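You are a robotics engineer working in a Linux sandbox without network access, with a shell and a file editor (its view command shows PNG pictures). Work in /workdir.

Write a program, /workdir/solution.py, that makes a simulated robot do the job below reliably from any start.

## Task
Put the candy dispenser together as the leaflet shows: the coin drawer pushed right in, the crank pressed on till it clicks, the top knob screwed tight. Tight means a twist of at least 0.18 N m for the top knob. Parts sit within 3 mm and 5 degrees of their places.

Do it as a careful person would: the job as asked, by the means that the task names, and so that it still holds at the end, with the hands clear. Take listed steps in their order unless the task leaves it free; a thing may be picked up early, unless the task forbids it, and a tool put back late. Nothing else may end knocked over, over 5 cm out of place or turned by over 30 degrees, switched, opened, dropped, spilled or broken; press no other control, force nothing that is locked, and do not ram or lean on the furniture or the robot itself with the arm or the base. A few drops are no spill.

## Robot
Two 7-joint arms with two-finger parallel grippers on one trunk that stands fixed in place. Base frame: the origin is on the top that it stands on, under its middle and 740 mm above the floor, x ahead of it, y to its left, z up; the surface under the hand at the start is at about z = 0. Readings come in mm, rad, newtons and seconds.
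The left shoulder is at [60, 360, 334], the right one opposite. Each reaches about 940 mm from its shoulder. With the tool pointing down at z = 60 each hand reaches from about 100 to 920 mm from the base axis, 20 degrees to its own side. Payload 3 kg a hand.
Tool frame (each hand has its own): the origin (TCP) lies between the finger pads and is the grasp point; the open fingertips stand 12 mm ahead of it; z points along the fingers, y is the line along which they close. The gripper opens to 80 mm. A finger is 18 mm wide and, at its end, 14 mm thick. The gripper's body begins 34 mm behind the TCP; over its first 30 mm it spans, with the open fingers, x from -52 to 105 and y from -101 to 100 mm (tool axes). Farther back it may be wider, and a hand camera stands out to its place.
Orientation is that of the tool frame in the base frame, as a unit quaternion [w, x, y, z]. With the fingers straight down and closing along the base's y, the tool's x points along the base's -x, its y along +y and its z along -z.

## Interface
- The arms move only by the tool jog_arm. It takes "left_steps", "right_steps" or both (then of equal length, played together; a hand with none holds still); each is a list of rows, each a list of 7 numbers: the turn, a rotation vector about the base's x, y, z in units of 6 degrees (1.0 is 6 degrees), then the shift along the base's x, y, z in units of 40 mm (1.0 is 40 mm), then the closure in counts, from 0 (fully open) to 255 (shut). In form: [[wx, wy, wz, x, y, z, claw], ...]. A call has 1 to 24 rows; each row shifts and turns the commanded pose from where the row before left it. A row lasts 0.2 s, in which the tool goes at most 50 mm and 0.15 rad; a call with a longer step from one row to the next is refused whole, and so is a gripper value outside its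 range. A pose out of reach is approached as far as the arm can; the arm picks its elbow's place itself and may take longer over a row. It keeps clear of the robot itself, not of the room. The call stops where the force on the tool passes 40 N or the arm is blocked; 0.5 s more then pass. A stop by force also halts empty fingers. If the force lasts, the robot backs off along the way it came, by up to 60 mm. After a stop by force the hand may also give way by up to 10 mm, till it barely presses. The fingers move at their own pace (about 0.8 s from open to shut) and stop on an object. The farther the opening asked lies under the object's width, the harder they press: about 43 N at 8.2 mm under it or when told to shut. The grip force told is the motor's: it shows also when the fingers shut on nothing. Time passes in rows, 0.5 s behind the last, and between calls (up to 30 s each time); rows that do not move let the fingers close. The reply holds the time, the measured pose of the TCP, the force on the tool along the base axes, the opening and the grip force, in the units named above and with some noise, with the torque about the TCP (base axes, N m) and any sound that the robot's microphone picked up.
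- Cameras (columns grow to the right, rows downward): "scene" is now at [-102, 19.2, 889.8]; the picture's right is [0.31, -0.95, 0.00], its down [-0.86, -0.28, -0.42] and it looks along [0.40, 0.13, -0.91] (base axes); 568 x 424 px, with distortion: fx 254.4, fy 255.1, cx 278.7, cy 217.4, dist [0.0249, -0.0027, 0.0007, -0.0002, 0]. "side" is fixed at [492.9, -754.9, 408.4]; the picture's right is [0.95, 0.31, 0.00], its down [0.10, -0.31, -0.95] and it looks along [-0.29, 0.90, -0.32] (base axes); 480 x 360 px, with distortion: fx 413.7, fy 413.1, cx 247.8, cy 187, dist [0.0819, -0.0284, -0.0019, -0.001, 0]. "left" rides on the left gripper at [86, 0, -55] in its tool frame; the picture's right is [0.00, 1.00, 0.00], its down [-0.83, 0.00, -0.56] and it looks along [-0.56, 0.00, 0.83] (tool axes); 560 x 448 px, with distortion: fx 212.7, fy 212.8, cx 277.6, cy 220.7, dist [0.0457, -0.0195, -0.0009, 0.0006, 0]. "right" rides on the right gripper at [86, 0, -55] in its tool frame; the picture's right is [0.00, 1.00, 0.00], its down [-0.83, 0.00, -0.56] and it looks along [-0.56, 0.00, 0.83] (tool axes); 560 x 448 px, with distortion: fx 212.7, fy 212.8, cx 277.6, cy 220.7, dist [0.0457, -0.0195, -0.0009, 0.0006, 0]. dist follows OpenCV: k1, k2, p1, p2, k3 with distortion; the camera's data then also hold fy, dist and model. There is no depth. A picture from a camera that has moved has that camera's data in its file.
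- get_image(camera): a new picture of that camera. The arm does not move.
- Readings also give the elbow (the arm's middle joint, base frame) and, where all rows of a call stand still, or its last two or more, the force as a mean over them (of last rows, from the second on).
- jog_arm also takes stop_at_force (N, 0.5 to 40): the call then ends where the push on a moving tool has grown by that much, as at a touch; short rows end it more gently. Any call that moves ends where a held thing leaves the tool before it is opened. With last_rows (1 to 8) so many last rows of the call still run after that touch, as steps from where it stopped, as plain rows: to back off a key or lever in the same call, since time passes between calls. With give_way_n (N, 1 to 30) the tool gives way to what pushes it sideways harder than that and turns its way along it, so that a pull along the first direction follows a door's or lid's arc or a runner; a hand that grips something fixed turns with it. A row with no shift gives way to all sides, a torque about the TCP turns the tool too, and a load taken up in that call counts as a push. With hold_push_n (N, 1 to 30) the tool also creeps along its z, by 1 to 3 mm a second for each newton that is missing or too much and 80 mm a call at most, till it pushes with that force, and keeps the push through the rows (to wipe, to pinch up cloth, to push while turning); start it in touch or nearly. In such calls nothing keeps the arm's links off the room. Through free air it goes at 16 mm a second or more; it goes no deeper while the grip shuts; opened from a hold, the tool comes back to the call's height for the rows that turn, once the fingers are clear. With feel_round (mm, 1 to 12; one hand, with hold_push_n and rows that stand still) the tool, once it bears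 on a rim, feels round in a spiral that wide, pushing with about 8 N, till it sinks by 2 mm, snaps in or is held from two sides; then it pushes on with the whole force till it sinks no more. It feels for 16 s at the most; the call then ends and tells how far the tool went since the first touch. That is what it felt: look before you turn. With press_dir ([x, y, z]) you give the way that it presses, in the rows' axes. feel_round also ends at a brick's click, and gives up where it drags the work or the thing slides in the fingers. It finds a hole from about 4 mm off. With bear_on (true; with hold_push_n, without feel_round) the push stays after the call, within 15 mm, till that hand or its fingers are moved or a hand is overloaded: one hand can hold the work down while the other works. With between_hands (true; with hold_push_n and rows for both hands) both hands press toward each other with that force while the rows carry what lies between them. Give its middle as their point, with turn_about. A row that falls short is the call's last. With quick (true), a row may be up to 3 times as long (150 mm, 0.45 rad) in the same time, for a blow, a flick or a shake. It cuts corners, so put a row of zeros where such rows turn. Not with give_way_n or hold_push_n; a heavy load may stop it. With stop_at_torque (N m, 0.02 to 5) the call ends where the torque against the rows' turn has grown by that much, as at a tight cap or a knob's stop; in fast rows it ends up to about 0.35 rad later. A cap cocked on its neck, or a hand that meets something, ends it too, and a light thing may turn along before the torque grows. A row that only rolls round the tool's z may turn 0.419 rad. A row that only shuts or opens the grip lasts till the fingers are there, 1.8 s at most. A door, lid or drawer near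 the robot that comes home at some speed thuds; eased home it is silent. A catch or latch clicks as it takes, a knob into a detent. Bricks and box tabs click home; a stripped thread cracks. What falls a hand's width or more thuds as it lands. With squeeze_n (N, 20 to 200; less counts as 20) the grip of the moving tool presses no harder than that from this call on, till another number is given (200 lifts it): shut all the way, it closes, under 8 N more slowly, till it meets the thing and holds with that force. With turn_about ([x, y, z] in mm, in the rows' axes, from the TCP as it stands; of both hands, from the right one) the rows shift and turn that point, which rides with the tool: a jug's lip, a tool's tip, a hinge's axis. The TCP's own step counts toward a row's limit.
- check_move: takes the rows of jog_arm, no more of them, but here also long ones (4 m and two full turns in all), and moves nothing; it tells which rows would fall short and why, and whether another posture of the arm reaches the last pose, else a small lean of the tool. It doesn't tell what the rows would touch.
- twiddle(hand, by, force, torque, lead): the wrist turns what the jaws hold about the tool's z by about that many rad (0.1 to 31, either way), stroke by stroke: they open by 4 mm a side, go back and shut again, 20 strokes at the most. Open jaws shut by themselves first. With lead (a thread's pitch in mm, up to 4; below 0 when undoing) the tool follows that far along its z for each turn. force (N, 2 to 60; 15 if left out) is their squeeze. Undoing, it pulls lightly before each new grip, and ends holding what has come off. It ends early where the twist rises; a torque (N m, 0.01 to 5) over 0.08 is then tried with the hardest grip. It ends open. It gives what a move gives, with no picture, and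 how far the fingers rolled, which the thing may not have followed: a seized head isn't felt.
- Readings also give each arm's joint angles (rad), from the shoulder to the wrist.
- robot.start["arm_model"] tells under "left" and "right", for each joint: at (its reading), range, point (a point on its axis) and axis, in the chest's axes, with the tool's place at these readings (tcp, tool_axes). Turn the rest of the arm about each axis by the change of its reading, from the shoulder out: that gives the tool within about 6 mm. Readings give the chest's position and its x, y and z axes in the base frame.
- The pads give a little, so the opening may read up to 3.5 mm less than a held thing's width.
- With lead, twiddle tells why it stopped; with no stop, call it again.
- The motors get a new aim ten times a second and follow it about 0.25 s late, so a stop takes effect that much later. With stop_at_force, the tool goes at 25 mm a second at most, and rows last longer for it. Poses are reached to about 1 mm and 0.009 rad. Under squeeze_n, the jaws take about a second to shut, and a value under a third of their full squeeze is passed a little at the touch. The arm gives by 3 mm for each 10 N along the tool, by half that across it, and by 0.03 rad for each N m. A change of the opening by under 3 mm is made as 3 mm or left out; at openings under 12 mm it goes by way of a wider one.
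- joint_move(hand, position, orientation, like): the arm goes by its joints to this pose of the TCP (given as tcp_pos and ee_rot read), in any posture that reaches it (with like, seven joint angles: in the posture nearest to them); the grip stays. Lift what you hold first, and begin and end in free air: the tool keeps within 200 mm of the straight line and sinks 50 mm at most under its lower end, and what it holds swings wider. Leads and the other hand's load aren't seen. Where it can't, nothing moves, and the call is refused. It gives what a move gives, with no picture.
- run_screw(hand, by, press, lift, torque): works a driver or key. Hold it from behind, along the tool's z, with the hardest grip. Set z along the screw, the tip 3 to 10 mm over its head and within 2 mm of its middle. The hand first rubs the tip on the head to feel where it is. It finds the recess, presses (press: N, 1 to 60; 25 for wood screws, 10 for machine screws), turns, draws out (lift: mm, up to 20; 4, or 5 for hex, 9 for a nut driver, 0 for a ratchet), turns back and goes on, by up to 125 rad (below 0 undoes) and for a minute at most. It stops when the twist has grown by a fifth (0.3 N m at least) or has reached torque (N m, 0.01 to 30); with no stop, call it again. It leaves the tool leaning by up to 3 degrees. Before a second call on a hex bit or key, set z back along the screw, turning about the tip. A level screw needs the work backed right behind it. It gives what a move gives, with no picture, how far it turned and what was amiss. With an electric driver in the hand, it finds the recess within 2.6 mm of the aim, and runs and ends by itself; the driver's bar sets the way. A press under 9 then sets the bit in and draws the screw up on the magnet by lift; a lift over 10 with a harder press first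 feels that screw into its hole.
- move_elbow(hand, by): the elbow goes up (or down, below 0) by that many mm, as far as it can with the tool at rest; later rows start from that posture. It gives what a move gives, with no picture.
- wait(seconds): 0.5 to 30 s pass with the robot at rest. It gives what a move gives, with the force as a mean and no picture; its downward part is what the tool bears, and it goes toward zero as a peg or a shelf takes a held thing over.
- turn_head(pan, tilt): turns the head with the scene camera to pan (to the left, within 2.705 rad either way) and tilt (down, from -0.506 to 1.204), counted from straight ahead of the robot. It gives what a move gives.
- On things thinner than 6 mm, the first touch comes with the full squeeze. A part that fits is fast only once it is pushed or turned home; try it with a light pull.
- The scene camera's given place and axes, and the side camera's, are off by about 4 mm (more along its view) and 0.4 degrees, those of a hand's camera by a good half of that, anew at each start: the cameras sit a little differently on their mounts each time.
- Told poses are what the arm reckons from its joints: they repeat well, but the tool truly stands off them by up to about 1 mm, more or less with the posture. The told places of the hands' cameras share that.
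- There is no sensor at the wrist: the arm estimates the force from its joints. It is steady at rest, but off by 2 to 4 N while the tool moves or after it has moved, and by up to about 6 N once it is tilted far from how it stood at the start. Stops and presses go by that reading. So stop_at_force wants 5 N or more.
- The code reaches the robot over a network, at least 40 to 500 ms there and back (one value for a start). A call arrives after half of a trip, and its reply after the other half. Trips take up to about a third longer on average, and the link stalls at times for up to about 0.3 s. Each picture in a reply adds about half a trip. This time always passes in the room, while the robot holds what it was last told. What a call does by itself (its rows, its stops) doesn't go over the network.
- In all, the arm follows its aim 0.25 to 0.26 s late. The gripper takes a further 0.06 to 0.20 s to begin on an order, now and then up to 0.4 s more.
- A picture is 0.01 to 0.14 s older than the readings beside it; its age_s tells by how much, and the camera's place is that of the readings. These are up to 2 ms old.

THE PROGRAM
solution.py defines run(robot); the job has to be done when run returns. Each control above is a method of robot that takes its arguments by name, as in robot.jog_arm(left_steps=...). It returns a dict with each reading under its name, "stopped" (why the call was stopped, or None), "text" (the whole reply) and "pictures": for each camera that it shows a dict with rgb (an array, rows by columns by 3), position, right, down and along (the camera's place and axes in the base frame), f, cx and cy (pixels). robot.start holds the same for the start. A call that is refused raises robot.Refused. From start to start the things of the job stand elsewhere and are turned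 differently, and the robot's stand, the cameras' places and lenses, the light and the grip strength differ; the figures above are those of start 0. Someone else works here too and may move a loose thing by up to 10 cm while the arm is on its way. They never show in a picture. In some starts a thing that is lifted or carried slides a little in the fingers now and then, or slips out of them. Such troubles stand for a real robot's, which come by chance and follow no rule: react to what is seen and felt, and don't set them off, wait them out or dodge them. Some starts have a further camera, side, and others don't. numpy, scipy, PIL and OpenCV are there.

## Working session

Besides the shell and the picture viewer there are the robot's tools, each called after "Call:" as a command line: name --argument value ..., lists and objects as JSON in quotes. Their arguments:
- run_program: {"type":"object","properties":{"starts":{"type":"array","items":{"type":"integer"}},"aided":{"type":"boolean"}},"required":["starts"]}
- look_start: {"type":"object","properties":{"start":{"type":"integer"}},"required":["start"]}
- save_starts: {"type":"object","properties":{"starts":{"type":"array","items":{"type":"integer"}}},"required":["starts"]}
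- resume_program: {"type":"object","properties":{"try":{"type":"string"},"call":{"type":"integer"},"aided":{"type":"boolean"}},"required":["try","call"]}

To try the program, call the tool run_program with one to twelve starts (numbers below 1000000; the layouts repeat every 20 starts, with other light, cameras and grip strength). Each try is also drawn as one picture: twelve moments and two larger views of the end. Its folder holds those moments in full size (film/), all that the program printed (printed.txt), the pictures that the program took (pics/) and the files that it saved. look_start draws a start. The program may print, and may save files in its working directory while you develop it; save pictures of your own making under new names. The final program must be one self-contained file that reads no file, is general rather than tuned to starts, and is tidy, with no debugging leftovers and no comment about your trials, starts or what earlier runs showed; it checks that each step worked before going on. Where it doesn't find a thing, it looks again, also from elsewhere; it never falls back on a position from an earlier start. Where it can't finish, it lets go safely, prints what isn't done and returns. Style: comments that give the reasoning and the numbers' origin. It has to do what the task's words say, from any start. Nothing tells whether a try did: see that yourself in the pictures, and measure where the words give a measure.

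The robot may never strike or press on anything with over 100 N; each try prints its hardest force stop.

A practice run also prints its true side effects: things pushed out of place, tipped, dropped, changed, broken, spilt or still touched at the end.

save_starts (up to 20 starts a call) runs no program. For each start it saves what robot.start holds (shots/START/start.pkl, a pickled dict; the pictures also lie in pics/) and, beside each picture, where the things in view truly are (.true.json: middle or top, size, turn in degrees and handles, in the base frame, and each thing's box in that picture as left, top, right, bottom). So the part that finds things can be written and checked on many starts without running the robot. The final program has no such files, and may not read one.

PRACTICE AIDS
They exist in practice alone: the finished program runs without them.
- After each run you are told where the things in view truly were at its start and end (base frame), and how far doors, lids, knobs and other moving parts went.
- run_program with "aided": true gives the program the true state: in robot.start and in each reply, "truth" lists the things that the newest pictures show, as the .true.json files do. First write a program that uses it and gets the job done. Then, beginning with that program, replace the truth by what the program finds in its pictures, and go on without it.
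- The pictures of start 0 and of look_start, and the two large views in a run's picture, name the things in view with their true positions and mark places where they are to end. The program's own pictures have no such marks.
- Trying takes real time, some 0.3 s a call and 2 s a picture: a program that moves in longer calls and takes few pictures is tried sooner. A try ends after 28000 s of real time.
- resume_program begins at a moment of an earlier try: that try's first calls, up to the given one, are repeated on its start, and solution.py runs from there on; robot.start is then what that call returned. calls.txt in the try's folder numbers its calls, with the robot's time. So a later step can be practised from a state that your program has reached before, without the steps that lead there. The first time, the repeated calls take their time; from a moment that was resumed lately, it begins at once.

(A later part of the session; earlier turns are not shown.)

```bash
cd /workdir && cat src/10_basics.py src/20_edges.py src/25_shapes.py
```

```text
import math

import cv2
import numpy as np
from scipy.spatial.transform import Rotation

# Lengths are in mm, angles in rad, forces in N. A pose is a 4 x 4 matrix.

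DEG = math.pi / 180
UP = np.array([0.0, 0.0, 1.0])
HANDS = ("left", "right")


class Trouble(Exception):
    """A step did not work. The caller tries again, or gives up safely."""


def turn(vector):
    return Rotation.from_rotvec(vector).as_matrix()


def turn_vector(matrix):
    return Rotation.from_matrix(matrix).as_rotvec()


def spin(angle):
    """The turn about z."""
    return turn([0.0, 0.0, angle])


def pose(position=(0.0, 0.0, 0.0), rotation=None):
    result = np.eye(4)
    result[:3, 3] = position
    if rotation is not None:
        result[:3, :3] = rotation
    return result


def inverse(frame):
    return pose(-frame[:3, :3].T @ frame[:3, 3], frame[:3, :3].T)


def carry(frame, points):
    """Points given in `frame`, expressed in the frame that `frame` is given in."""
    return np.asarray(points, float) @ frame[:3, :3].T + frame[:3, 3]


def shifted(frame, shift):
    """The same orientation, moved by `shift` along the outer axes."""
    return pose(frame[:3, 3] + shift, frame[:3, :3])


def nudged(frame, change):
    """Moved by change[:3] and turned by change[3:], both along its own axes."""
    return frame @ pose(change[:3], turn(change[3:]))


def between(start, end, share):
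    """A pose on the straight way from `start` to `end`."""
    swing = turn_vector(end[:3, :3] @ start[:3, :3].T)
    return pose(start[:3, 3] + share * (end[:3, 3] - start[:3, 3]), turn(share * swing) @ start[:3, :3])


def apart(first, second):
    """The distance and the angle between two poses."""
    return (float(np.linalg.norm(first[:3, 3] - second[:3, 3])),
            float(np.linalg.norm(turn_vector(first[:3, :3].T @ second[:3, :3]))))


def unit(vectors):
    vectors = np.asarray(vectors, float)
    return vectors / np.maximum(np.linalg.norm(vectors, axis=-1, keepdims=True), 1e-9)


def level(angle):
    """The level unit vector with that bearing."""
    return np.array([math.cos(angle), math.sin(angle), 0.0])


def bearing(vector):
    return math.atan2(vector[1], vector[0])


def wrap(angle, period=2 * math.pi):
    return (angle + period / 2) % period - period / 2


def tilt_of(frame):
    """How far the frame's z leans from upright."""
    return math.acos(max(-1.0, min(1.0, frame[2, 2])))


def tool_pose(position, heading, lean=0.0):
    """A tool pose with the camera's side towards `heading` and the jaws closing level.

    With lean 0 the fingers point down. A positive lean swings them towards the
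    camera's side, which raises the camera till it looks down on them from above;
    a negative one lowers the camera till it looks at them from behind.
    """
    return pose(position, spin(heading) @ turn([0.0, -lean, 0.0]) @ np.diag([1.0, -1.0, -1.0]))


# ---------------------------------------------------------------------------
# Measuring in pictures: a model's edges are laid on the picture and pulled onto it
# ---------------------------------------------------------------------------

# How red, green and blue change from the inner side of an edge to its outer side.
DARK = (0.33, 0.34, 0.33)      # a dark thing on lighter ground
LIGHT = (-0.33, -0.34, -0.33)
RED = (-0.5, 0.5, 0.0)
YELLOW = (-0.4, -0.1, 0.5)
METAL = (-0.9, 0.8, -0.2)      # a face that mirrors the room, beside the green of the table
GREY = (-1.7, 2.1, -0.55)      # the same by hue alone, where highlights would mislead
ANY = (0.0, 0.0, 0.0)          # a change of any kind


class Edges:
    """Sample points on a thing's edges, in its own frame.

    `out` points from the inner side across the edge. `faces` holds the normals
    of the two faces that meet there. An outline edge counts only where just one
    of them is turned to the camera, a crease wherever one is.
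    """

    FIELDS = ("point", "along", "out", "colour", "faces", "crease")

    def __init__(self, point, along, out, colour, faces, crease):
        count = len(point)
        self.point = np.asarray(point, float)
        self.along, self.out, self.colour = (
            np.broadcast_to(np.asarray(item, float), (count, 3)) for item in (along, out, colour))
        self.faces = np.broadcast_to(np.asarray(faces, float), (count, 2, 3))
        self.crease = np.broadcast_to(crease, (count,))

    def __add__(self, other):
        return Edges(*(np.concatenate([getattr(self, name), getattr(other, name)]) for name in self.FIELDS))

    def only(self, keep):
        return Edges(*(getattr(self, name)[keep] for name in self.FIELDS))

    def placed(self, frame):
        rotation = frame[:3, :3].T
        return Edges(carry(frame, self.point), self.along @ rotation, self.out @ rotation,
                     self.colour, self.faces @ rotation, self.crease)

    def facing(self, eye):
        """Those that show from `eye`; outline edges get the `out` that leaves the thing."""
        lit = np.einsum("nfk,nk->nf", self.faces, eye - self.point) > 0
        outline = lit[:, 0] != lit[:, 1]
        out = np.where(self.crease[:, None], self.out, self.faces.sum(1))
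        edges = Edges(self.point, self.along, out, self.colour, self.faces, self.crease)
        return edges.only(np.where(self.crease, lit.any(1), outline))


def join(parts):
    parts = list(parts)
    return sum(parts[1:], parts[0])


def line(start, end, face, out, colour, crease=True, step=2.0):
    """A straight edge of the face with normal `face`, whose neighbour has the normal `out`."""
    start, end = np.asarray(start, float), np.asarray(end, float)
    count = max(2, round(np.linalg.norm(end - start) / step))
    share = (np.arange(count)[:, None] + 0.5) / count
    faces = (face, face) if crease else (face, out)
    return Edges(start + share * (end - start), unit(end - start), out, colour, faces, crease)


def circle(radius, z, colour, crease=True, inner=False, top=True, span=(0.0, 2 * math.pi), step=3.0):
    """The rim of a level face round the z axis; `inner` if the face lies outside it."""
    count = max(round((span[1] - span[0]) * radius / step), round((span[1] - span[0]) * 2.5), 2)
    angle = span[0] + (span[1] - span[0]) * (np.arange(count) + 0.5) / count
    radial = np.stack([np.cos(angle), np.sin(angle), 0 * angle], 1)
    out = -radial if inner else radial
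    face = np.broadcast_to(UP if top else -UP, out.shape)
    return Edges(radius * radial + z * UP, np.cross(UP, radial), out, colour,
                 np.stack([face, face if crease else out], 1), crease)


def box_outline(low, high, colour, trim=1.0):
    """The twelve edges of a box, as outline edges, without their last `trim` mm."""
    axes, bounds, parts = np.eye(3), np.array([low, high], float), []
    for k in range(3):
        i, j = (k + 1) % 3, (k + 2) % 3
        for a in (0, 1):
            for b in (0, 1):
                foot = axes[i] * bounds[a, i] + axes[j] * bounds[b, j]
                parts.append(line(foot + axes[k] * (low[k] + trim), foot + axes[k] * (high[k] - trim),
                                  axes[i] * (2 * a - 1), axes[j] * (2 * b - 1), colour, crease=False))
    return join(parts)


def swell(edges, eye, radius):
    """The outline that shows once these outline edges are rounded with that radius."""
    normal = unit(np.cross(edges.along, eye - edges.point))
    normal *= np.where((normal * edges.out).sum(1) < 0, -1.0, 1.0)[:, None]
    return Edges(edges.point + radius * normal, edges.along, normal, edges.colour, edges.faces, edges.crease)


def rounded_box(low, high, radius, eye, colour):
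    core = box_outline(np.array(low) + radius, np.array(high) - radius, colour, trim=0.0)
    return swell(core.facing(eye), eye, radius)


def shaft(start, end, radius, eye, colour, step=2.0):
    """The two sides of a cylinder."""
    across = unit(np.cross(np.subtract(end, start), eye - start))
    return join(swell(line(start, end, across, side * across, colour, step=step), eye, radius) for side in (-1, 1))


def ball(centre, radius, eye, colour, count=90):
    """The outline of a sphere."""
    way = unit(eye - centre)
    near = min(radius / np.linalg.norm(eye - centre), 0.99)
    first = unit(np.cross(way, np.eye(3)[np.argmin(np.abs(way))]))
    angle = np.linspace(0.0, 2 * math.pi, count, endpoint=False)[:, None]
    out = np.cos(angle) * first + np.sin(angle) * np.cross(way, first)
    return Edges(centre + radius * (near * way + math.sqrt(1 - near ** 2) * out), np.cross(way, out), out,
                 colour, (way, way), True)


def sheen(core, radius, span, eye, up):
    """Where chrome, rounded about the edges `core`, turns from mirroring the room to mirroring the table.

    Its true outline cannot be seen: that mirrors the very green that lies behind it.
    """
    angle = np.linspace(0.0, span, 25)[None, :, None]
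    normal = np.cos(angle) * core.faces[:, :1] + np.sin(angle) * core.faces[:, 1:]
    sight = unit(eye - core.point)
    seen = np.maximum((normal * sight[:, None]).sum(2), 0.0)
    rise = 2 * seen * (normal @ up) - (sight @ up)[:, None] + 0.08   # of the mirrored ray, over the table's edge
    row, k = np.nonzero((rise[:, :-1] > 0) != (rise[:, 1:] > 0))
    onward = normal[row, k + 1] - normal[row, k]
    border = unit(normal[row, k] + onward * (rise[row, k] / (rise[row, k] - rise[row, k + 1]))[:, None])
    return Edges(core.point[row] + radius * border, core.along[row], unit(onward) * np.sign(rise[row, k])[:, None],
                 GREY, np.stack([border, border], 1), True)


def panel(corners, face, colour, step=2.0):
    """The border of a convex flat patch, without the last millimetre at its corners."""
    corners, parts = np.array(corners, float), []
    for start, end in zip(corners, np.roll(corners, -1, 0)):
        along = unit(end - start)
        out = np.cross(along, face)
        out *= np.sign(out @ (start - corners.mean(0)))
        parts.append(line(start + along, end - along, face, out, colour, step=step))
    return join(parts)


def behind_box(points, eye, low, high):
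    """Which of the points a box hides from `eye`."""
    way = eye - points
    way = np.where(np.abs(way) < 1e-9, 1e-9, way)
    first, second = (np.asarray(low) - points) / way, (np.asarray(high) - points) / way
    enter, leave = np.minimum(first, second).max(1), np.maximum(first, second).min(1)
    return (enter < leave) & (leave > 0.01) & (enter < 1)


def behind_drum(points, eye, radius, bottom, top):
    """Which of the points an upright cylinder round the z axis hides from `eye`."""
    way = eye - points
    rise = np.where(np.abs(way[:, 2]) < 1e-9, 1e-9, way[:, 2])
    ends = np.stack([(bottom - points[:, 2]) / rise, (top - points[:, 2]) / rise])
    enter, leave = np.maximum(ends.min(0), 0.01), np.minimum(ends.max(0), 1.0)
    nearest = -(points[:, :2] * way[:, :2]).sum(1) / np.maximum((way[:, :2] ** 2).sum(1), 1e-9)
    share = np.clip(nearest, enter, leave)
    return (enter < leave) & (np.linalg.norm(points[:, :2] + share[:, None] * way[:, :2], axis=1) < radius)


def behind_balls(points, eye, balls):
    """Which of the points any of the balls (rows of x, y, z, radius) hides from `eye`."""
    way, to_ball = (points - eye)[:, None], balls[:, :3] - eye
    share = np.clip((way * to_ball).sum(2) / (way ** 2).sum(2), 0.0, 1.0)
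    return (np.linalg.norm(share[..., None] * way - to_ball, axis=2) < balls[:, 3]).any(1)


class View:
    """A picture with its lens and the pose of its camera (x right, y down, z ahead)."""

    def __init__(self, picture, camera, tool=None, gap=None):
        self.rgb = picture["rgb"]
        self.smooth = cv2.GaussianBlur(self.rgb.astype(np.float32), (0, 0), 0.6)
        self.focal = np.array([picture["f"], picture.get("fy", picture["f"])])
        self.centre = np.array([picture["cx"], picture["cy"]])
        self.dist = np.array(picture.get("dist", [0.0] * 5), float)
        self.camera, self.tool, self.gap = camera, tool, gap
        self.blocked = []   # further things in the way: functions of (points, eye)

    @property
    def eye(self):
        return self.camera[:3, 3]

    def pixels(self, points):
        """Where the points show; far outside the picture for those beside or behind the camera."""
        local = (np.asarray(points, float) - self.eye) @ self.camera[:3, :3]
        depth = np.maximum(local[..., 2], 1e-3)
        x, y = local[..., 0] / depth, local[..., 1] / depth
        square = np.minimum(x * x + y * y, 3.2)   # the lens's polynomial holds only to the corners
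        k1, k2, p1, p2, k3 = self.dist
        gain = 1 + square * (k1 + square * (k2 + square * k3))
        flat = np.stack([x * gain + 2 * p1 * x * y + p2 * (square + 2 * x * x),
                         y * gain + p1 * (square + 2 * y * y) + 2 * p2 * x * y], -1)
        return np.clip(flat * self.focal + self.centre, -2e4, 2e4)

    def inside(self, pixels, border=3):
        height, width = self.rgb.shape[:2]
        return ((pixels >= border) & (pixels < [width - border, height - border])).all(-1)

    def sample(self, pixels, image=None):
        grid = np.asarray(pixels, np.float32)
        return cv2.remap(self.smooth if image is None else image, grid[..., 0], grid[..., 1],
                         cv2.INTER_LINEAR, borderMode=cv2.BORDER_REPLICATE)

    def hidden(self, points, margin=1.0):
        """Which of the points lie behind the camera's own hand or another known thing."""
        result = np.zeros(len(points), bool)
        if self.tool is not None:
            to_tool = inverse(self.tool)
            local, eye = carry(to_tool, points), carry(to_tool, self.eye)
            for low, high in hand_boxes(self.gap):
                result |= behind_box(local, eye, low - margin, high + margin)
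        for blocks in self.blocked:
            result |= blocks(points, self.eye)
        return result

    def normals(self, edges):
        """The pixels of the edge points, and the unit vectors across the edges there, outwards."""
        pixels = self.pixels(edges.point)
        along = unit(self.pixels(edges.point + 0.1 * edges.along) - pixels)
        across = np.stack([along[:, 1], -along[:, 0]], 1)
        outward = ((self.pixels(edges.point + 0.1 * edges.out) - pixels) * across).sum(1)
        return pixels, across * np.where(outward < 0, -1.0, 1.0)[:, None]

    def find_edges(self, pixels, across, colour, reach):
        """For each point, how many pixels off the edge lies (within `reach`), and its contrast."""
        steps = np.arange(-reach - 1.0, reach + 1.01, 0.5)
        along = across[:, ::-1] * [1.0, -1.0]
        grid = pixels[:, None] + steps[None, :, None] * across[:, None]
        profile = sum(self.sample(grid + side * along[:, None]) for side in (-1.0, 0.0, 1.0)) / 3
        slope = profile[:, 2:] - profile[:, :-2]
        strength = np.where(colour.any(1)[:, None], np.einsum("nsk,nk->ns", slope, colour),
                            np.linalg.norm(slope, axis=2) / math.sqrt(3))
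        middle = strength[:, 1:-1]
        peak = (middle >= strength[:, :-2]) & (middle >= strength[:, 2:])
        # Of two edges of like contrast, the nearer one is taken.
        best = np.argmax(np.where(peak, middle, 0.0) * (1 - 0.5 * (steps[2:-2] / reach) ** 2), 1)
        rows = np.arange(len(pixels))
        before, top, after = (strength[rows, best + k] for k in range(3))
        vertex = 0.25 * (before - after) / np.minimum(before - 2 * top + after, -1e-6)
        return steps[best + 2] + np.clip(vertex, -0.5, 0.5), np.where(peak[rows, best], np.maximum(top, 0), 0.0)


class Fit:
    """A fitted pose. `support` is the share of the edge points in view that lie on an edge."""

    def __init__(self, frame, support, count):
        self.frame, self.support, self.count = frame, support, count


def fit(views, shape, guess, spread, reach=(6, 4, 2.5, 1.5, 1.5), faint=6.0, own_hand=True):
    """The pose near `guess` at which the edges of `shape` lie best on those in the views.

    shape(eye, up) gives the edges that show from a point, both in the thing's own frame.
    `spread` is how far the guess may be off: three shifts and three turns along its
    own axes, 0 for what is known. `reach` is the width of the search in each round,
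    in pixels, and `faint` the contrast below which an edge counts for less.
    """
    spread = np.maximum(np.asarray(spread, float), 1e-6)
    change, support, count = np.zeros(6), 0.0, 0
    for width in reach:
        frame = nudged(guess, change)
        slopes, offsets, trust = [], [], []
        for view in views:
            local = shape(carry(inverse(frame), view.eye), frame[2, :3])
            edges = local.placed(frame)
            keep = view.inside(view.pixels(edges.point))
            if own_hand:
                keep &= ~view.hidden(edges.point)
            if not keep.any():
                continue
            local, edges = local.only(keep), edges.only(keep)
            pixels, across = view.normals(edges)
            offset, contrast = view.find_edges(pixels, across, edges.colour, width)
            moves = [view.pixels(carry(nudged(guess, change + 1e-3 * step), local.point)) - pixels
                     for step in np.eye(6)]
            slopes.append(np.stack([(move * across).sum(1) / 1e-3 for move in moves], 1))
            offsets.append(offset)
            trust.append(np.minimum(contrast / faint, 1.0) ** 2)
        if not slopes:
            return Fit(frame, 0.0, 0)
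        slopes, offsets, trust = np.concatenate(slopes), np.concatenate(offsets), np.concatenate(trust)
        step = np.zeros(6)
        for scale in np.geomspace(width, max(width / 5, 0.35), 6):
            # Neighbouring points share their errors, so each counts as good to a pixel only.
            weight = trust / (1 + ((offsets - slopes @ step) / scale) ** 2) ** 2
            step = np.linalg.solve((slopes.T * weight) @ slopes + np.diag(spread ** -2.0),
                                   (slopes.T * weight) @ offsets - change / spread ** 2)
        change += step
        support = float(np.mean(trust * (np.abs(offsets - slopes @ step) < 0.8)))
        count = len(offsets)
    return Fit(nudged(guess, change), support, count)


def best_fit(views, shape, guess, spread, apart_by=3.0, **options):
    """The best of several fits that begin round the guess: a small thing's edges are easily mistaken."""
    starts = [np.zeros(3)] + [apart_by * level(k * 60 * DEG) for k in range(6)]
    return max((fit(views, shape, shifted(guess, start), spread, **options) for start in starts),
               key=lambda found: found.support)


# ---------------------------------------------------------------------------
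# The hand's own shape, and where its camera truly sits
# ---------------------------------------------------------------------------

# The hand camera in the tool frame, as the robot tells it on average.
MOUNT = pose([85.6, 0.0, -54.6], np.array([[0.0, -0.8273, -0.5618], [1.0, 0.0, 0.0], [0.0, -0.5618, 0.8273]]))


def hand_boxes(gap):
    """The body and the fingers as they show to the hand's camera: boxes in the tool frame."""
    boxes = [(np.array([-21.0, -102.0, -100.0]), np.array([21.0, 102.0, -34.0]))]
    for inner, outer, back, front in ((0.0, 15.0, -6.0, 10.5), (8.0, 21.0, -14.0, -6.0), (12.0, 27.0, -34.0, -14.0)):
        for side in (-1, 1):
            near, far = sorted((side * (gap / 2 + inner), side * (gap / 2 + outer)))
            boxes.append((np.array([-9.0, near, back]), np.array([9.0, far, front])))
    return boxes


def finger_edges(gap):
    """The edges of both fingers that face the camera, as measured in pictures of the hand."""
    parts = []
    for side in (-1, 1):
        def edge(start, end, out, colour, step):
            start, end = ((x, side * (gap / 2 + y), z) for x, y, z in (start, end))
            return line(start, end, (1.0, 0.0, 0.0), unit([out[0], side * out[1], out[2]]), colour, step=step)

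        parts += [
            edge((8.8, 9.5, -3.9), (8.8, 9.5, 8.6), (0, 1, 0), DARK, 0.5),       # black pad against white finger
            edge((8.8, 14.6, -3.9), (8.8, 14.6, 8.6), (0, 1, 0), ANY, 1.0),      # the finger's outer side
            edge((8.8, 2.0, 10.03), (8.8, 8.0, 10.03), (0, 0, 1), DARK, 0.5),    # the pad's end
            edge((8.8, 10.5, 10.14), (8.8, 13.5, 10.14), (0, 0, 1), ANY, 0.5),   # the finger's end
            edge((7.5, 8.49, -5.03), (-7.5, 8.49, -5.03), (0, 1, -1), DARK, 0.7),   # the pad's back
            edge((9.0, 16.9, -6.94), (10.3, 24.84, -20.89), (0, 1, 1), ANY, 1.0),   # the slant above it
            edge((10.5, 25.42, -23.44), (10.5, 25.42, -29.44), (0, 1, 0), ANY, 1.0),
        ]
    return join(parts)


def true_mount(picture, gap):
    """The camera's pose in the tool frame, from where the open fingers show in its picture.

    The told mount is off by a few mm, which is more than the parts' play.
    """
    view, edges = View(picture, MOUNT), finger_edges(gap)
    fits = [fit([view], lambda eye, up: edges, pose([0.0, y, z]), [2, 2, 2, 0.004, 0.004, 0.004], faint=15.0)
            for y in (-2.5, 0.0, 2.5) for z in (-2.5, 0.0, 2.5)]
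    best = max(fits, key=lambda found: found.support)
    return Fit(inverse(best.frame) @ MOUNT, best.support, best.count)


# ---------------------------------------------------------------------------
# The parts, as measured in close pictures
# ---------------------------------------------------------------------------

# The base's frame stands on the table under the rod, with x to its front. A round part's
# stands in the middle of its underside, the drawer's at the foot of the back of its front
# plate and the crank's in the mouth of its hub; in the last two, x points to the handle.

AHEAD, ASIDE = np.eye(3)[:2]
BODY = np.array([[-55.8, -56.0, 3.2], [56.0, 56.0, 99.6]])
ROD_TOP = 268.0
DRAWER_BOXES = (((-54.2, -29.0, 0.0), (0.0, 29.0, 18.0), 1.2),     # tray: corners and the edges' radius
                ((0.0, -33.9, 0.0), (3.0, 33.9, 22.0), 0.8),       # front plate
                ((1.0, -7.5, 0.4), (26.6, 7.5, 18.1), 1.9))        # handle
CRANK_BAR = np.array([[14.5, -23.0, -6.4], [28.0, 23.0, 6.4]])
ON_END = pose(rotation=turn([0.0, math.pi / 2, 0.0]))              # lays a shape's z along x


def opposite(colour):
    return tuple(-np.array(colour))


def beyond(edges, eye):
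    """Points far behind the ground just outside the edges: an outline shows only where these do."""
    return edges.point + 1.5 * unit(edges.out) + 400.0 * unit(edges.point - eye)


def front_panel(x, half, bottom, top, colour):
    return panel([(x, -half, bottom), (x, half, bottom), (x, half, top), (x, -half, top)], AHEAD, colour)


def front_edges(eye, up):
    """The base's chrome plate with its coin slot, and the sides of the drawer's slot."""
    sides = [line((56.0, side * 30.0, 9.0), (56.0, side * 30.0, 26.0), AHEAD, side * ASIDE, DARK) for side in (-1, 1)]
    return join([front_panel(57.7, 30.0, 33.7, 94.1, opposite(RED)), front_panel(57.7, 13.0, 87.1, 90.0, DARK),
                 *sides]).facing(eye)


def body_edges(eye, up):
    body = rounded_box(*BODY, 7.4, eye, RED)
    return body.only(~behind_drum(beyond(body, eye), eye, 53.0, 100.0, 125.0)) + front_edges(eye, up)


def collar_edges(eye, up):
    outside = circle(52.9, 124.8, RED, crease=False).facing(eye) + shaft(103 * UP, 123 * UP, 52.9, eye, RED)
    return outside.only(~behind_box(beyond(outside, eye), eye, *BODY))


def rod_edges(eye, up, bottom=232.0):
    return shaft(bottom * UP, 265.0 * UP, 2.8, eye, ANY, step=1.5)


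def base_edges(eye, up):
    return (body_edges(eye, up) + collar_edges(eye, up)
            + circle(40.1, 121.8, LIGHT, inner=True).facing(eye) + shaft(140 * UP, 265 * UP, 2.8, eye, ANY, step=5.0))


def drawer_edges(eye, up):
    """It is black, so only its outline shows."""
    parts = []
    for box in DRAWER_BOXES:
        edges = rounded_box(*box, eye, DARK)
        ground = beyond(edges, eye)
        covered = [behind_box(ground, eye, *other[:2]) for other in DRAWER_BOXES if other is not box]
        parts.append(edges.only(~np.any(covered, 0)))
    return join(parts)


def crank_edges(eye, up):
    bar = sheen(box_outline(CRANK_BAR[0] + 3.2, CRANK_BAR[1] - 3.2, GREY, trim=0.0), 3.2, math.pi / 2, eye, up)
    bar = bar.only((np.abs(bar.point[:, 1]) > 10.0) | (bar.point[:, 0] > 17.5))
    hub = sheen(line(2 * AHEAD, 12.5 * AHEAD, -UP, ASIDE, GREY, crease=False, step=1.5), 9.0, 2 * math.pi, eye, up)
    rim = circle(9.0, 0.0, GREY, step=1.5).placed(ON_END)
    sight = unit(eye - rim.point)
    bright = 2 * np.maximum((rim.out * sight).sum(1), 0.0) * (rim.out @ up) > sight @ up + 0.05
    hub += Edges(rim.point, rim.along, -AHEAD, GREY, rim.faces, True).only(bright)
    return bar + hub.only(~behind_box(hub.point, eye, CRANK_BAR[0] + 0.5, CRANK_BAR[1] - 0.5))


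def spoked_edges(eye, colour, thickness, half_window, height):
    """A disc with three windows, the first of them along x, and a hub with a bore."""
    parts = [circle(39.5, thickness, colour, crease=False), circle(39.5, 0.0, colour, crease=False, top=False)]
    for middle in np.arange(3) * 120 * DEG:
        span = (middle - half_window + 0.05, middle + half_window - 0.05)
        parts.append(circle(34.8, thickness, colour, inner=True, span=span, step=2.0))
        for side in (-1, 1):
            spoke = level(middle + side * half_window)
            parts.append(line(13.0 * spoke + thickness * UP, 33.8 * spoke + thickness * UP,
                              UP, side * np.cross(spoke, UP), colour))
    disc = join(parts).facing(eye)
    hub = circle(10.9, height, LIGHT) + circle(3.2, height, LIGHT, inner=True)
    return disc.only(~behind_drum(disc.point, eye, 12.0, 0.0, height)) + hub.facing(eye)


def wheel_edges(eye, up):
    return spoked_edges(eye, LIGHT, 9.2, 27.5 * DEG, 21.8)


def guard_edges(eye, up):
    return spoked_edges(eye, YELLOW, 2.4, 41.5 * DEG, 17.9)


def gasket_edges(eye, up):
    return join(circle(radius, z, DARK, crease=False, inner=radius < 45, top=z > 0)
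                for radius in (40.9, 48.1) for z in (0.0, 9.4)).facing(eye)


def globe_edges(eye, up):
    """Clear plastic shows a dark outline, and pale rings where its neck and its foot are seen end on."""
    sphere = ball(47.2 * UP, 61.1, eye, DARK)
    rings = [circle(radius, z, LIGHT, inner=inner)
             for radius, z, inner in ((32.8, 105.0, False), (30.4, 105.0, True), (43.9, 9.2, False), (37.0, 9.2, True))]
    return join([sphere.only((sphere.point[:, 2] > 12.0) & (sphere.point[:, 2] < 88.0)), *rings])


def ring_edges(eye, up):
    return (circle(40.7, 10.6, METAL) + circle(34.5, 11.0, METAL, inner=True)).facing(eye)


def dome_edges(eye, up):
    rim = circle(45.7, 5.6, RED)
    rim = rim.only(~behind_drum(rim.point, eye, 14.5, 0.0, 28.0) & ~behind_drum(rim.point, eye, 30.0, 0.0, 12.0))
    return (rim + circle(13.5, 28.0, ANY) + circle(3.35, 28.0, LIGHT, inner=True)).facing(eye)


def knob_edges(eye, up):
    return (circle(13.1, 21.6, METAL, step=1.5) + circle(13.1, 10.8, ANY, crease=False, top=False, step=1.5)
            ).facing(eye) + shaft(11.8 * UP, 20.6 * UP, 13.1, eye, ANY, step=1.5)


def hoop_balls(radius, z, size):
    return [(*(radius * level(angle))[:2], z, size) for angle in np.arange(10) * 36 * DEG]


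def spins(count):
    return [pose(rotation=spin(2 * math.pi * k / count)) for k in range(count)]


class Part:
    """`balls` cover it, `twins` are the turns that leave it the same, `seat` is its pose on the base."""

    def __init__(self, title, edges, balls, twins, seat):
        self.title, self.edges, self.twins, self.seat = title, edges, twins, seat
        self.balls = np.array(balls, float)


# In the order of the leaflet. It shows the wheel and the guard with a window to the side.
PARTS = {
    "drawer": Part("coin drawer", drawer_edges,
                   [(x, y, 9, 13) for x in (-45, -27, -8) for y in (-22, 0, 22)] + [(17, 0, 9, 12)],
                   spins(1), pose([56.0, 0.0, 8.3])),
    "crank": Part("crank", crank_edges, [(21, -16, 0, 10), (21, 0, 0, 10), (21, 16, 0, 10), (7, 0, 0, 11)],
                  [pose(), pose(rotation=turn(math.pi * AHEAD))], pose([58.5, 0.0, 72.0])),
    "wheel": Part("dispensing wheel", wheel_edges, hoop_balls(30, 5, 11) + [(0, 0, 11, 15)],
                  spins(3), pose(100.0 * UP, spin(90 * DEG))),
    "guard": Part("guard plate", guard_edges, hoop_balls(30, 2, 11) + [(0, 0, 9, 14)],
                  spins(3), pose(122.0 * UP, spin(90 * DEG))),
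    "gasket": Part("globe gasket", gasket_edges, hoop_balls(41, 5, 9), spins(24), pose(122.0 * UP)),
    "globe": Part("globe", globe_edges, [(0, 0, 47, 61)], spins(24), pose(126.5 * UP)),
    "ring": Part("top ring", ring_edges, hoop_balls(35, 5, 8), spins(24), pose(224.5 * UP)),
    "dome": Part("dome", dome_edges, hoop_balls(34, 5, 12) + [(0, 0, 14, 18)], spins(24), pose(231.0 * UP)),
    "knob": Part("top knob", knob_edges, [(0, 0, 13, 16)], spins(24), pose(259.0 * UP)),
}
```

```bash
cd /workdir && cat src/30_arms.py src/40_motion.py src/50_rig.py
```

```text
# ---------------------------------------------------------------------------
# The arms' geometry and the room that they have
# ---------------------------------------------------------------------------

class Chain:
    """An arm's joints. Every method takes many postures at once."""

    # Balls that cover the links, measured in pictures of the arm: the joint at whose
    # point they are anchored, their offsets along the axes of two joints, their radius.
    LINKS = (
        [(1, 1, side, 2, 0, 60) for side in (-72, 0, 72)]                  # shoulder
        + [(1, 2, out, 2, 0, 60) for out in (100, 190, 280)]               # upper arm
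        + [(3, 3, side, 2, 0, 60) for side in (-55, 55)]                   # elbow
        + [(5, 4, -back, 5, 0, 60) for back in (380, 300, 220)]            # forearm
        + [(5, 4, -back, 5, side, size) for back, size in ((140, 42), (70, 46), (0, 54)) for side in (-72, 0, 72)]
        + [(6, 6, -back, 5, 0, 52) for back in (75, 120)])                 # wrist
    SHOULDER, UPPER, WRIST = slice(0, 3), slice(0, 11), slice(17, None)
    SIZES = np.array([link[-1] for link in LINKS], float)

    def __init__(self, start, hand):
        model = start["arm_model"][hand]
        chest = pose(start["chest position"], np.array(start["chest axes"], float).T)
        self.rest = np.array(model["at"], float)
        self.low, self.high = np.array(model["range"], float).T
        self.points = carry(chest, model["point"])
        self.axes = unit(np.array(model["axis"], float) @ chest[:3, :3].T)
        self.tool = chest @ pose(model["tcp"], Rotation.from_matrix(np.array(model["tool_axes"]).T).as_matrix())
        self.sense = np.sign(self.axes[0, 2])   # the two arms count their rolling joints in opposite senses
        self.cross = np.array([[[0, -z, y], [z, 0, -x], [-y, x, 0]] for x, y, z in self.axes])

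    def frames(self, joints):
        """The tool's poses, and a point and the direction of each joint's axis."""
        change = np.atleast_2d(joints) - self.rest
        count = len(change)
        rotation, shift = np.broadcast_to(np.eye(3), (count, 3, 3)), np.zeros((count, 3))
        points, axes = np.empty((count, 7, 3)), np.empty((count, 7, 3))
        for j, cross in enumerate(self.cross):
            points[:, j], axes[:, j] = rotation @ self.points[j] + shift, rotation @ self.axes[j]
            angle = change[:, j, None, None]
            rotation = rotation @ (np.eye(3) + np.sin(angle) * cross + (1 - np.cos(angle)) * (cross @ cross))
            shift = points[:, j] - rotation @ self.points[j]
        tools = np.zeros((count, 4, 4))
        tools[:, :3, :3], tools[:, :3, 3] = rotation @ self.tool[:3, :3], rotation @ self.tool[:3, 3] + shift
        tools[:, 3, 3] = 1.0
        return tools, points, axes

    def solve(self, goals, joints, rounds, ease=0.0):
        """Joints that reach the goals with the least motion, as jog_arm finds them.

        Also gives what is left of the way and how freely the tool can move there.
        With `ease`, the spare freedom is used to keep the joints off their limits.
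        """
        lever = 300.0   # mm that count as much as a radian
        for step in range(rounds + 1):
            tools, points, axes = self.frames(joints)
            error = np.concatenate([(goals[..., :3, 3] - tools[:, :3, 3]) / lever,
                                    turn_vector(goals[..., :3, :3] @ tools[:, :3, :3].transpose(0, 2, 1))], 1)
            size = np.linalg.norm(error, axis=1)
            columns = np.concatenate([np.cross(axes, tools[:, None, :3, 3] - points) / lever, axes], 2)
            square = columns.transpose(0, 2, 1) @ columns
            if step == rounds:
                return joints, size, np.sqrt(np.maximum(np.linalg.eigvalsh(square)[:, 0], 0.0))
            share = (2 * joints - self.low - self.high) / (self.high - self.low)
            drift = -ease * share ** 3 * (step < rounds - 4)
            error = error * np.minimum(1.0, 0.5 / np.maximum(size, 1e-9))[:, None] - (drift[:, None] @ columns)[:, 0]
            move = (columns @ np.linalg.solve(square + 1e-3 * np.eye(6), error[..., None]))[..., 0]
            joints = np.clip(joints + move + drift, self.low, self.high)

    def balls(self, joints):
        _, points, axes = self.frames(joints)
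        axes[:, ::2] *= self.sense
        return np.stack([points[:, anchor] + first * axes[:, i] + second * axes[:, j]
                         for anchor, i, first, j, second, _ in self.LINKS], 1)

    def seeds(self, position):
        """Postures to start a search from: the elbow up or to either side, the wrist every way."""
        towards = self.sense * bearing(position - self.points[1])
        return np.clip([[towards + elbow, 0.4, -elbow, 2.0, roll, bend, twist]
                        for elbow in (-0.9, 0.0, 0.9)
                        for roll, bend in ((0.0, 1.0), (1.6, 1.3), (-1.6, 1.3))
                        for twist in (-2.4, 0.8)], self.low, self.high)


def hand_balls(gap):
    """Balls that cover the hand (rows of x, y, z, radius in the tool frame); the first six are the fingers."""
    return np.array(
        [(0, side * (gap / 2 + y), z, 10) for y, z in ((7, 2), (14, -12), (19, -27)) for side in (-1, 1)]
        + [(0, y, -52, 24) for y in np.linspace(-84, 84, 7)] + [(0, y, -80, 33) for y in np.linspace(-70, 70, 5)]
        + [(-40, -8, -56, 17), (-40, 8, -56, 17), (-38, 0, -84, 22)]      # the plate on its back
        + [(90, -9, -64, 21), (90, 9, -64, 21), (58, 0, -82, 24)]         # the camera on its bracket
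        + [(0, 0, -135, 48), (58, 0, -142, 34), (-58, 0, -142, 34)], float)


def block(frame, half=(0.0, 0.0), radius=0.0, top=0.0, middle=(0.0, 0.0)):
    """An upright box with rounded corners that stands on the table: a row for `room_left`."""
    x, y, _ = carry(frame, [*middle, 0.0])
    return x, y, bearing(frame[:3, 0]), *half, radius, top


def room_left(centres, radii, blocks):
    """The least distance from any of the balls (last axis but one) to any of the blocks."""
    least = np.full(centres.shape[:-1], 1e3)
    for x, y, angle, half_x, half_y, radius, top in blocks:
        above = centres[..., 2] - top
        near = above < radii + 60.0   # farther off makes no difference to a plan
        flat = np.abs((centres[near][:, :2] - [x, y]) @ spin(angle)[:2, :2]) - [half_x, half_y]
        beside = np.linalg.norm(np.maximum(flat, 0.0), axis=1) + np.minimum(flat.max(1), 0.0) - radius
        distance = (np.hypot(np.maximum(beside, 0.0), np.maximum(above[near], 0.0))
                    + np.minimum(np.maximum(beside, above[near]), 0.0))
        least[near] = np.minimum(least[near], distance)
    return (least - radii).min(-1)


def ball_gap(centres, radii, others, other_radii):
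    """The least distance between two sets of balls."""
    square = ((centres ** 2).sum(-1)[..., :, None] + (others ** 2).sum(-1)[..., None, :]
              - 2 * centres @ np.swapaxes(others, -1, -2))
    return (np.sqrt(np.maximum(square, 0.0)) - radii[:, None] - other_radii).min((-1, -2))


def robot_blocks(chains):
    """The camera mast (foot, plate and the pole that leans back) and the arms' feet and columns."""
    origin = pose()
    blocks = [block(origin, radius=60, top=50), block(origin, (100, 35), 2, 112, (-25, 0))]
    blocks += [block(origin, radius=32, top=z, middle=(25 - 0.21 * z, 0)) for z in (250, 400, 550, 700, 950)]
    for chain in chains:
        foot = pose(chain.points[0])
        blocks += [block(foot, radius=57, top=330), block(foot, (55, 75), 20, 60, (-80, 0))]
        blocks += [block(foot, (30, 0), radius, top, (-30, 0)) for radius, top in ((72, 45), (66, 90), (60, 140))]
    return blocks


# ---------------------------------------------------------------------------
# Planning and making moves
# ---------------------------------------------------------------------------

SAFE_HEIGHT = 320.0   # nothing on the table, the finished dispenser included, is higher than 290 mm

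# mm a row of 0.2 s. A touch at 10 mm/s jolts with up to 40 N, so nothing is met faster.
FAST, BRISK, SLOW, CREEP = 42.0, 24.0, 8.0, 1.5
NO_LOAD = np.zeros((0, 4))


def sample_ways(ways):
    """Poses along ways that have equally many corners: an array of ways by poses."""
    samples = [[way[0]] for way in ways]
    for corner in range(1, len(ways[0])):
        lengths = np.array([apart(way[corner - 1], way[corner]) for way in ways])
        count = max(1, math.ceil((lengths / [45.0, 0.3]).max()))
        for way, poses in zip(ways, samples):
            poses += [between(way[corner - 1], way[corner], (k + 1) / count) for k in range(count)]
    return np.array(samples)


def place_balls(tools, balls):
    return tools[..., None, :3, 3] + balls[:, :3] @ np.swapaxes(tools[..., :3, :3], -1, -2)


def load_balls(name, frame):
    """The balls that cover a part at that pose."""
    balls = PARTS[name].balls
    return np.column_stack([carry(frame, balls[:, :3]), balls[:, 3]])


def overhead(tool, load=NO_LOAD):
    """The pose straight above at which the hand and its load clear everything on the table."""
    balls = np.concatenate([hand_balls(80.0), load])
    lowest = (carry(tool, balls[:, :3])[:, 2] - balls[:, 3]).min()
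    return shifted(tool, max(SAFE_HEIGHT - lowest, 0.0) * UP)


class Plan:
    """A way for an arm, with the postures along it. `index` tells which of the ways offered it is."""

    def __init__(self, arm, index, way, path, cost):
        self.arm, self.index, self.way, self.path, self.cost = arm, index, way, path, cost
        self.grip = self.twin = self.goal = None   # what the way is for; set by whoever offered it


class Arm:
    def __init__(self, rig, name):
        self.rig, self.name = rig, name
        self.chain = Chain(rig.reply, name)
        self.mount = MOUNT
        self.set_gap(self.gap)
        self.holds, self.held = None, None   # the name of what it holds, and that thing's pose in the tool frame

    def reading(self, key):
        return np.array(self.rig.reply[f"{self.name}_{key}"], float)

    @property
    def tool(self):
        return pose(self.reading("tcp_pos"), Rotation.from_quat(np.roll(self.reading("ee_rot"), -1)).as_matrix())

    @property
    def joints(self):
        return self.reading("joint angles")

    @property
    def gap(self):
        return float(self.reading("finger_gap"))

    @property
    def force(self):
        return self.reading("wrist_force")

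    @property
    def load(self):
        return load_balls(self.holds, self.held) if self.holds in PARTS else NO_LOAD

    @property
    def other(self):
        return next(arm for arm in self.rig.arms if arm is not self)

    def balls(self, joints=None):
        """The centres and radii of the balls that cover the arm, its hand and its load."""
        joints = self.joints if joints is None else joints
        hand = np.concatenate([hand_balls(self.gap), self.load])
        centres = [self.chain.balls(joints)[0], place_balls(self.chain.frames(joints)[0][0], hand)]
        return np.concatenate(centres), np.concatenate([Chain.SIZES, hand[:, 3]])

    # The margins below allow for the coarse balls and for things being known to about 5 mm.

    def hand_room(self, tools, gap, load, blocks):
        """How much room the hand has at these poses."""
        hand = np.concatenate([hand_balls(gap), load])
        centres = place_balls(tools, hand)
        margin = np.full(len(hand), 7.0)
        margin[:6] = margin[len(hand) - len(load):] = 3.0
        body = slice(6, len(hand) - len(load))
        over_table = (centres[..., body, 2] - hand[body, 3]).min(-1)
        return np.min([room_left(centres, hand[:, 3] + margin, blocks), 10.0 * over_table,
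                       room_left(centres, hand[:, 3] + 3.0, self.rig.fixed)], 0)

    def link_room(self, joints, gap, load, blocks, other):
        """How much room the links have in these postures, and the hand against the links of both arms."""
        links, sizes = self.chain.balls(joints), Chain.SIZES
        hand = np.concatenate([hand_balls(gap), load])
        centres = place_balls(self.chain.frames(joints)[0], hand)
        moving, wrist = slice(Chain.SHOULDER.stop, None), Chain.WRIST
        return np.min([
            room_left(links[:, moving], sizes[moving] + 12.0, blocks),
            room_left(links[:, 6:], sizes[6:] + 5.0, self.rig.fixed),
            (links[..., 2] - sizes).min(1) - 15.0,
            ball_gap(centres, hand[:, 3], links[:, Chain.UPPER], sizes[Chain.UPPER]) - 8.0,
            ball_gap(links[:, wrist], sizes[wrist], links[:, Chain.SHOULDER], sizes[Chain.SHOULDER]) - 5.0,
            ball_gap(np.concatenate([links, centres], 1), np.concatenate([sizes, hand[:, 3]]), *other) - 15.0], 0)

    def plans(self, ways, gap, load, blocks, other, tall=(), here=False):
        """Those of the ways that the arm can follow, the best first; with `here`, from its present posture.

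        The whole arm keeps off `blocks` and the balls `other`; only the hand may come close to `tall`.
        """
        poses = sample_ways(ways)
        hand_room = self.hand_room(poses, gap, load, blocks).min(1)
        blocks = blocks + list(tall)
        open_ways = np.flatnonzero(hand_room >= 0)
        if not len(open_ways):
            return []
        seeds = [self.joints[None] if here else np.vstack([self.joints, self.chain.seeds(poses[k, -1, :3, 3])])
                 for k in open_ways]
        index = np.repeat(open_ways, [len(group) for group in seeds])
        joints = np.concatenate(seeds)
        # The posture is chosen where the way is deepest, and followed back to the beginning.
        order = list(range(poses.shape[1]))
        if not here:
            deepest = int(np.argmin(poses[open_ways[0], :, 2, 3]))
            joints = self.chain.solve(poses[index, deepest], joints, 24, ease=0.15)[0]
            for step in order[deepest::-1]:
                joints = self.chain.solve(poses[index, step], joints, 2)[0]
        path, room = np.zeros((len(index), 0, 7)), hand_room[index]
        slack, freedom = np.full(len(index), 9.0), np.full(len(index), 9.0)
        for step in order:
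            joints, error, free = self.chain.solve(poses[index, step], joints, 2)
            slack = np.minimum(slack, np.minimum(joints - self.chain.low, self.chain.high - joints).min(1))
            freedom = np.minimum(freedom, free)
            room = np.minimum(room, self.link_room(joints, gap, load, blocks, other))
            keep = (error < 0.01) & (slack > 0.06) & (freedom > 0.07) & (room >= 0)
            path = np.concatenate([path, joints[:, None]], 1)
            index, path, joints, slack, freedom, room = (
                item[keep] for item in (index, path, joints, slack, freedom, room))
            if not len(index):
                return []
        cost = (2.0 * np.maximum(1 - room / 30.0, 0) ** 2 + 3.0 * np.maximum(1 - slack / 0.45, 0) ** 2
                + 3.0 * np.maximum(1 - freedom / 0.25, 0) ** 2 + 0.08 * np.linalg.norm(path[:, 0] - self.joints, axis=1))
        found = []
        for k in np.argsort(cost):
            if not any(plan.index == index[k] and np.abs(plan.path[0] - path[k, 0]).max() < 0.6 for plan in found):
                found.append(Plan(self, int(index[k]), ways[index[k]], path[k], float(cost[k])))
        return found

    def row(self, shift=(0.0, 0.0, 0.0), swing=(0.0, 0.0, 0.0)):
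        return [*(np.array(swing) / (6 * DEG)).tolist(), *(np.array(shift) / 40.0).tolist(), self.claw]

    def rows(self, start, end, pace):
        shift, swing = end[:3, 3] - start[:3, 3], turn_vector(end[:3, :3] @ start[:3, :3].T)
        count = max(1, math.ceil(max(np.linalg.norm(shift) / pace,
                                     np.linalg.norm(swing) / min(0.14, max(pace / 250.0, 0.02)))))
        return [self.row(shift / count, swing / count)] * count

    def jog(self, rows, **options):
        """Play the rows; tells why they were stopped, or None."""
        for first in range(0, len(rows), 24):
            self.rig.call("jog_arm", **{f"{self.name}_steps": rows[first:first + 24]}, **options)
            if self.rig.reply["stopped"]:
                break
        return self.rig.reply["stopped"]

    def follow(self, *goals, pace=FAST, rest=0):
        """Go through the poses on straight lines. `rest` rows at the end let the arm come to rest."""
        rows, start = [], self.tool
        for goal in goals:
            rows += self.rows(start, goal, pace) + [self.row()]   # a still row keeps the corner from being cut
            start = goal
        stopped = self.jog(rows[:-1] + [self.row()] * rest)
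        distance, angle = apart(self.tool, start)
        if stopped or distance > 12.0 or angle > 0.1:
            raise Trouble(f"the {self.name} hand did not get where it was sent")

    def settle(self, goal, pace=SLOW):
        """Go to a pose as exactly as the joints' friction allows."""
        for _ in range(4):
            self.follow(goal, pace=pace, rest=2)
            distance, angle = apart(self.tool, goal)
            if distance < 0.6 and angle < 0.006:
                break

    def feel(self, shift, force=6.0, pace=CREEP):
        """Creep by `shift` till something is met; tells whether it was."""
        return bool(self.jog(self.rows(pose(), pose(shift), pace) + [self.row()], stop_at_force=force))

    def set_gap(self, gap):
        """The opening to take on during the next move."""
        self.claw = float(np.clip(255.0 * (1 - gap / 80.0), 0.0, 255.0))

    def grip(self, gap, **options):
        self.set_gap(gap)
        self.jog([self.row()], **options)

    def release(self):
        self.grip(self.gap + 18.0)
        self.holds = None

    def can_follow(self, goals):
        """Whether the robot itself expects to get along these poses."""
        poses = [self.tool, *goals]
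        rows = [self.row(end[:3, 3] - start[:3, 3], turn_vector(end[:3, :3] @ start[:3, :3].T))
                for start, end in zip(poses, poses[1:])]
        return "would fall short" not in self.rig.robot.check_move(**{f"{self.name}_steps": rows})["text"]

    def free_room(self, joints):
        """How much room the whole arm has in these postures."""
        tools, blocks = self.chain.frames(joints)[0], self.rig.blocks()
        return np.minimum(self.hand_room(tools, self.gap, self.load, blocks),
                          self.link_room(joints, self.gap, self.load, blocks, self.other.balls()))

    def routes(self, goal):
        """Postures to pass on the way to `goal` such that the arm keeps well clear of everything, the best first."""
        start = self.joints
        random = np.random.default_rng(0).normal(size=(120, 7)) * np.linspace(0.0, 0.7, 120)[:, None]
        vias = np.clip((start + goal) / 2 + random, self.chain.low + 0.2, self.chain.high - 0.2)
        share = np.linspace(0.0, 1.0, 14)[:, None]
        paths = np.concatenate([start + share * (vias[:, None] - start), goal + share[::-1] * (vias[:, None] - goal)], 1)
        room = self.free_room(paths.reshape(-1, 7)).reshape(len(vias), -1)
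        tools = self.chain.frames(paths.reshape(-1, 7))[0][:, :3, 3].reshape(len(vias), -1, 3)
        # Near its ends the way needs no more room than they have themselves.
        wanted = np.minimum(np.minimum(room[0, 0] + 150 * np.abs(paths - start).max(2),
                                       room[0, -1] + 150 * np.abs(paths - goal).max(2)) - 3.0, 22.0)
        ends = tools[0, [0, -1]]
        within = (tools > np.minimum(ends.min(0), [150, -650, 330]) - 40) & (tools < np.maximum(ends.max(0), [700, 650, 750]) + 40)
        length = np.linalg.norm(vias - start, axis=1) + np.linalg.norm(vias - goal, axis=1)
        good = np.flatnonzero((room >= wanted).all(1) & within.all((1, 2)))
        return [vias[k] if k else None for k in good[np.argsort(length[good])]]

    def swing(self, goal):
        """Go straight in the joints. joint_move allows only so much of an arc, so a wide one is halved."""
        tools = self.chain.frames(self.joints + np.linspace(0.0, 1.0, 11)[:, None] * (goal - self.joints))[0]
        places = tools[:, :3, 3]
        chord = places[0] + np.linspace(0.0, 1.0, 11)[:, None] * (places[-1] - places[0])
        if np.linalg.norm(places - chord, axis=1).max() > 150.0 or places[:, 2].min() < chord[:, 2].min() - 35.0:
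            self.swing((self.joints + goal) / 2)
            self.swing(goal)
            return
        self.rig.call("joint_move", hand=self.name, position=places[-1].tolist(), like=goal.tolist(),
                      orientation=np.roll(Rotation.from_matrix(tools[-1, :3, :3]).as_quat(), 1).tolist())
        if self.rig.reply["stopped"] or np.abs(self.joints - goal).max() > 0.5:
            raise Trouble(f"the {self.name} arm did not get where it was sent")

    def travel(self, goal):
        """Go to a posture through free air; tells whether that was possible."""
        for attempt in range(4):
            if np.abs(self.joints - goal).max() < 0.02:
                return True
            routes = self.routes(goal)
            if len(routes) <= attempt:
                return False
            try:
                if routes[attempt] is not None:
                    self.swing(routes[attempt])
                self.swing(goal)
                return True
            except self.rig.robot.Refused as error:
                print("REFUSED", error)
        return False

    def parkings(self):
        """Postures that hold the hand high beside the work, with the shoulder turned every way."""
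        side = np.sign(self.chain.points[0, 1])
        goal = tool_pose([290.0, side * 640.0, 470.0], -side * 130 * DEG)
        turns = np.linspace(-2.4, 2.4, 13)
        seeds = np.array([[first, -0.5 * math.cos(first + 0.9), -0.9 - first, 2.3, 0.0, 1.3, 0.0] for first in turns])
        joints, error, _ = self.chain.solve(goal, np.clip(seeds, self.chain.low, self.chain.high), 30)
        slack = np.minimum(joints - self.chain.low, self.chain.high - joints).min(1)
        return joints[(error < 0.01) & (slack > 0.2)]

    def rise(self):
        self.follow(overhead(self.tool, self.load))

    def look(self):
        return View(self.rig.picture(self.name), self.tool @ self.mount, self.tool, self.gap)

    def look_past(self):
        """A view in which what the hand holds counts as being in the way."""
        view = self.look()
        if self.holds in PARTS:
            balls = load_balls(self.holds, self.tool @ self.held)
            view.blocked.append(lambda points, eye: behind_balls(points, eye, balls))
        return view


class Rig:
    """The robot, and what it knows of the table."""

    def __init__(self, robot):
        self.robot, self.reply = robot, robot.start
        self.arms = [Arm(self, hand) for hand in HANDS]
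        self.fixed = robot_blocks([arm.chain for arm in self.arms])
        self.places = {}   # the poses of the base, the leaflet and the loose parts
        self.built = []    # the parts that sit on the base
        self.clicked = False

    def call(self, name, **arguments):
        self.reply = getattr(self.robot, name)(**arguments)
        self.clicked |= any("heard" in line and "click" in line for line in self.reply["text"].splitlines())

    def picture(self, camera):
        return self.robot.get_image(camera=camera)["pictures"][camera]

    def on_table(self, points, margin):
        return (points[:, 0] < 700 - margin) & (np.abs(points[:, 1]) < 620 - margin)

    def base_blocks(self, frame):
        blocks = [block(frame, (48, 48), 9, 100), block(frame, radius=54, top=135), block(frame, radius=7, top=270),
                  block(frame, (12, 30), 2, 95, (74, 0))]   # the drawer's handle and the crank
        if "globe" in self.built:
            blocks += [block(frame, radius=62, top=205), block(frame, radius=47, top=245),
                       block(frame, radius=15, top=285)]
        return blocks

    def blocks(self, near=()):
        """What stands on the table, but for the things in `near`."""
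        blocks = []
        for name, frame in self.places.items():
            if name in near:
                continue
            if name == "base":
                blocks += self.base_blocks(frame)
            elif name == "leaflet":   # 420 x 193 x 265 mm; its face leans back from its front edge
                blocks += [block(frame, (210, 96.5 - 14 * k), 0, 53 * (k + 1), (0, 14 * k)) for k in range(5)]
            else:
                balls = load_balls(name, frame)
                middle = balls[:, :2].mean(0)
                radius = (np.linalg.norm(balls[:, :2] - middle, axis=1) + balls[:, 3]).max()
                blocks.append(block(pose([*middle, 0.0]), radius=radius, top=(balls[:, 2] + balls[:, 3]).max()))
        return blocks

    def plans(self, ways, arms=None, **options):
        """Plans for either arm, the best first. The other arm is taken to get out of the way, but for its shoulder."""
        found = []
        for arm in arms or self.arms:
            found += arm.plans(ways, other=(arm.other.chain.points[1:2], np.array([75.0])), **options)
        return sorted(found, key=lambda plan: plan.cost)

    def make_room(self, plan):
        """Get the other arm out of the plan's way; tells whether it is."""
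        other = plan.arm.other
        swept = [plan.arm.balls(joints) for joints in plan.path]
        centres, radii = np.array([balls[0] for balls in swept]), swept[0][1]

        def room(joints):
            return ball_gap(centres, radii, *other.balls(joints)).min()

        if room(other.joints) < 60.0 and other.holds != "base":
            parkings = other.parkings()
            merit = [min(room(joints), 60.0) - 5 * np.abs(joints - other.joints).max() for joints in parkings]
            for k in np.argsort(merit)[::-1][:3]:
                if room(parkings[k]) > 15.0 and other.travel(parkings[k]):
                    break
        return room(other.joints) > 15.0

    def begin(self, plans):
        """Bring an arm to the beginning of the first of the plans that can be carried out."""
        for plan in plans[:10]:
            if self.make_room(plan) and plan.arm.travel(plan.path[0]) and plan.arm.can_follow(plan.way):
                return plan
        raise Trouble("no arm can get there")

    def park(self, arm):
        arm.rise()
        parkings = arm.parkings()
        return any(arm.travel(parkings[k]) for k in np.argsort(np.abs(parkings - arm.joints).max(1))[:3])
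```

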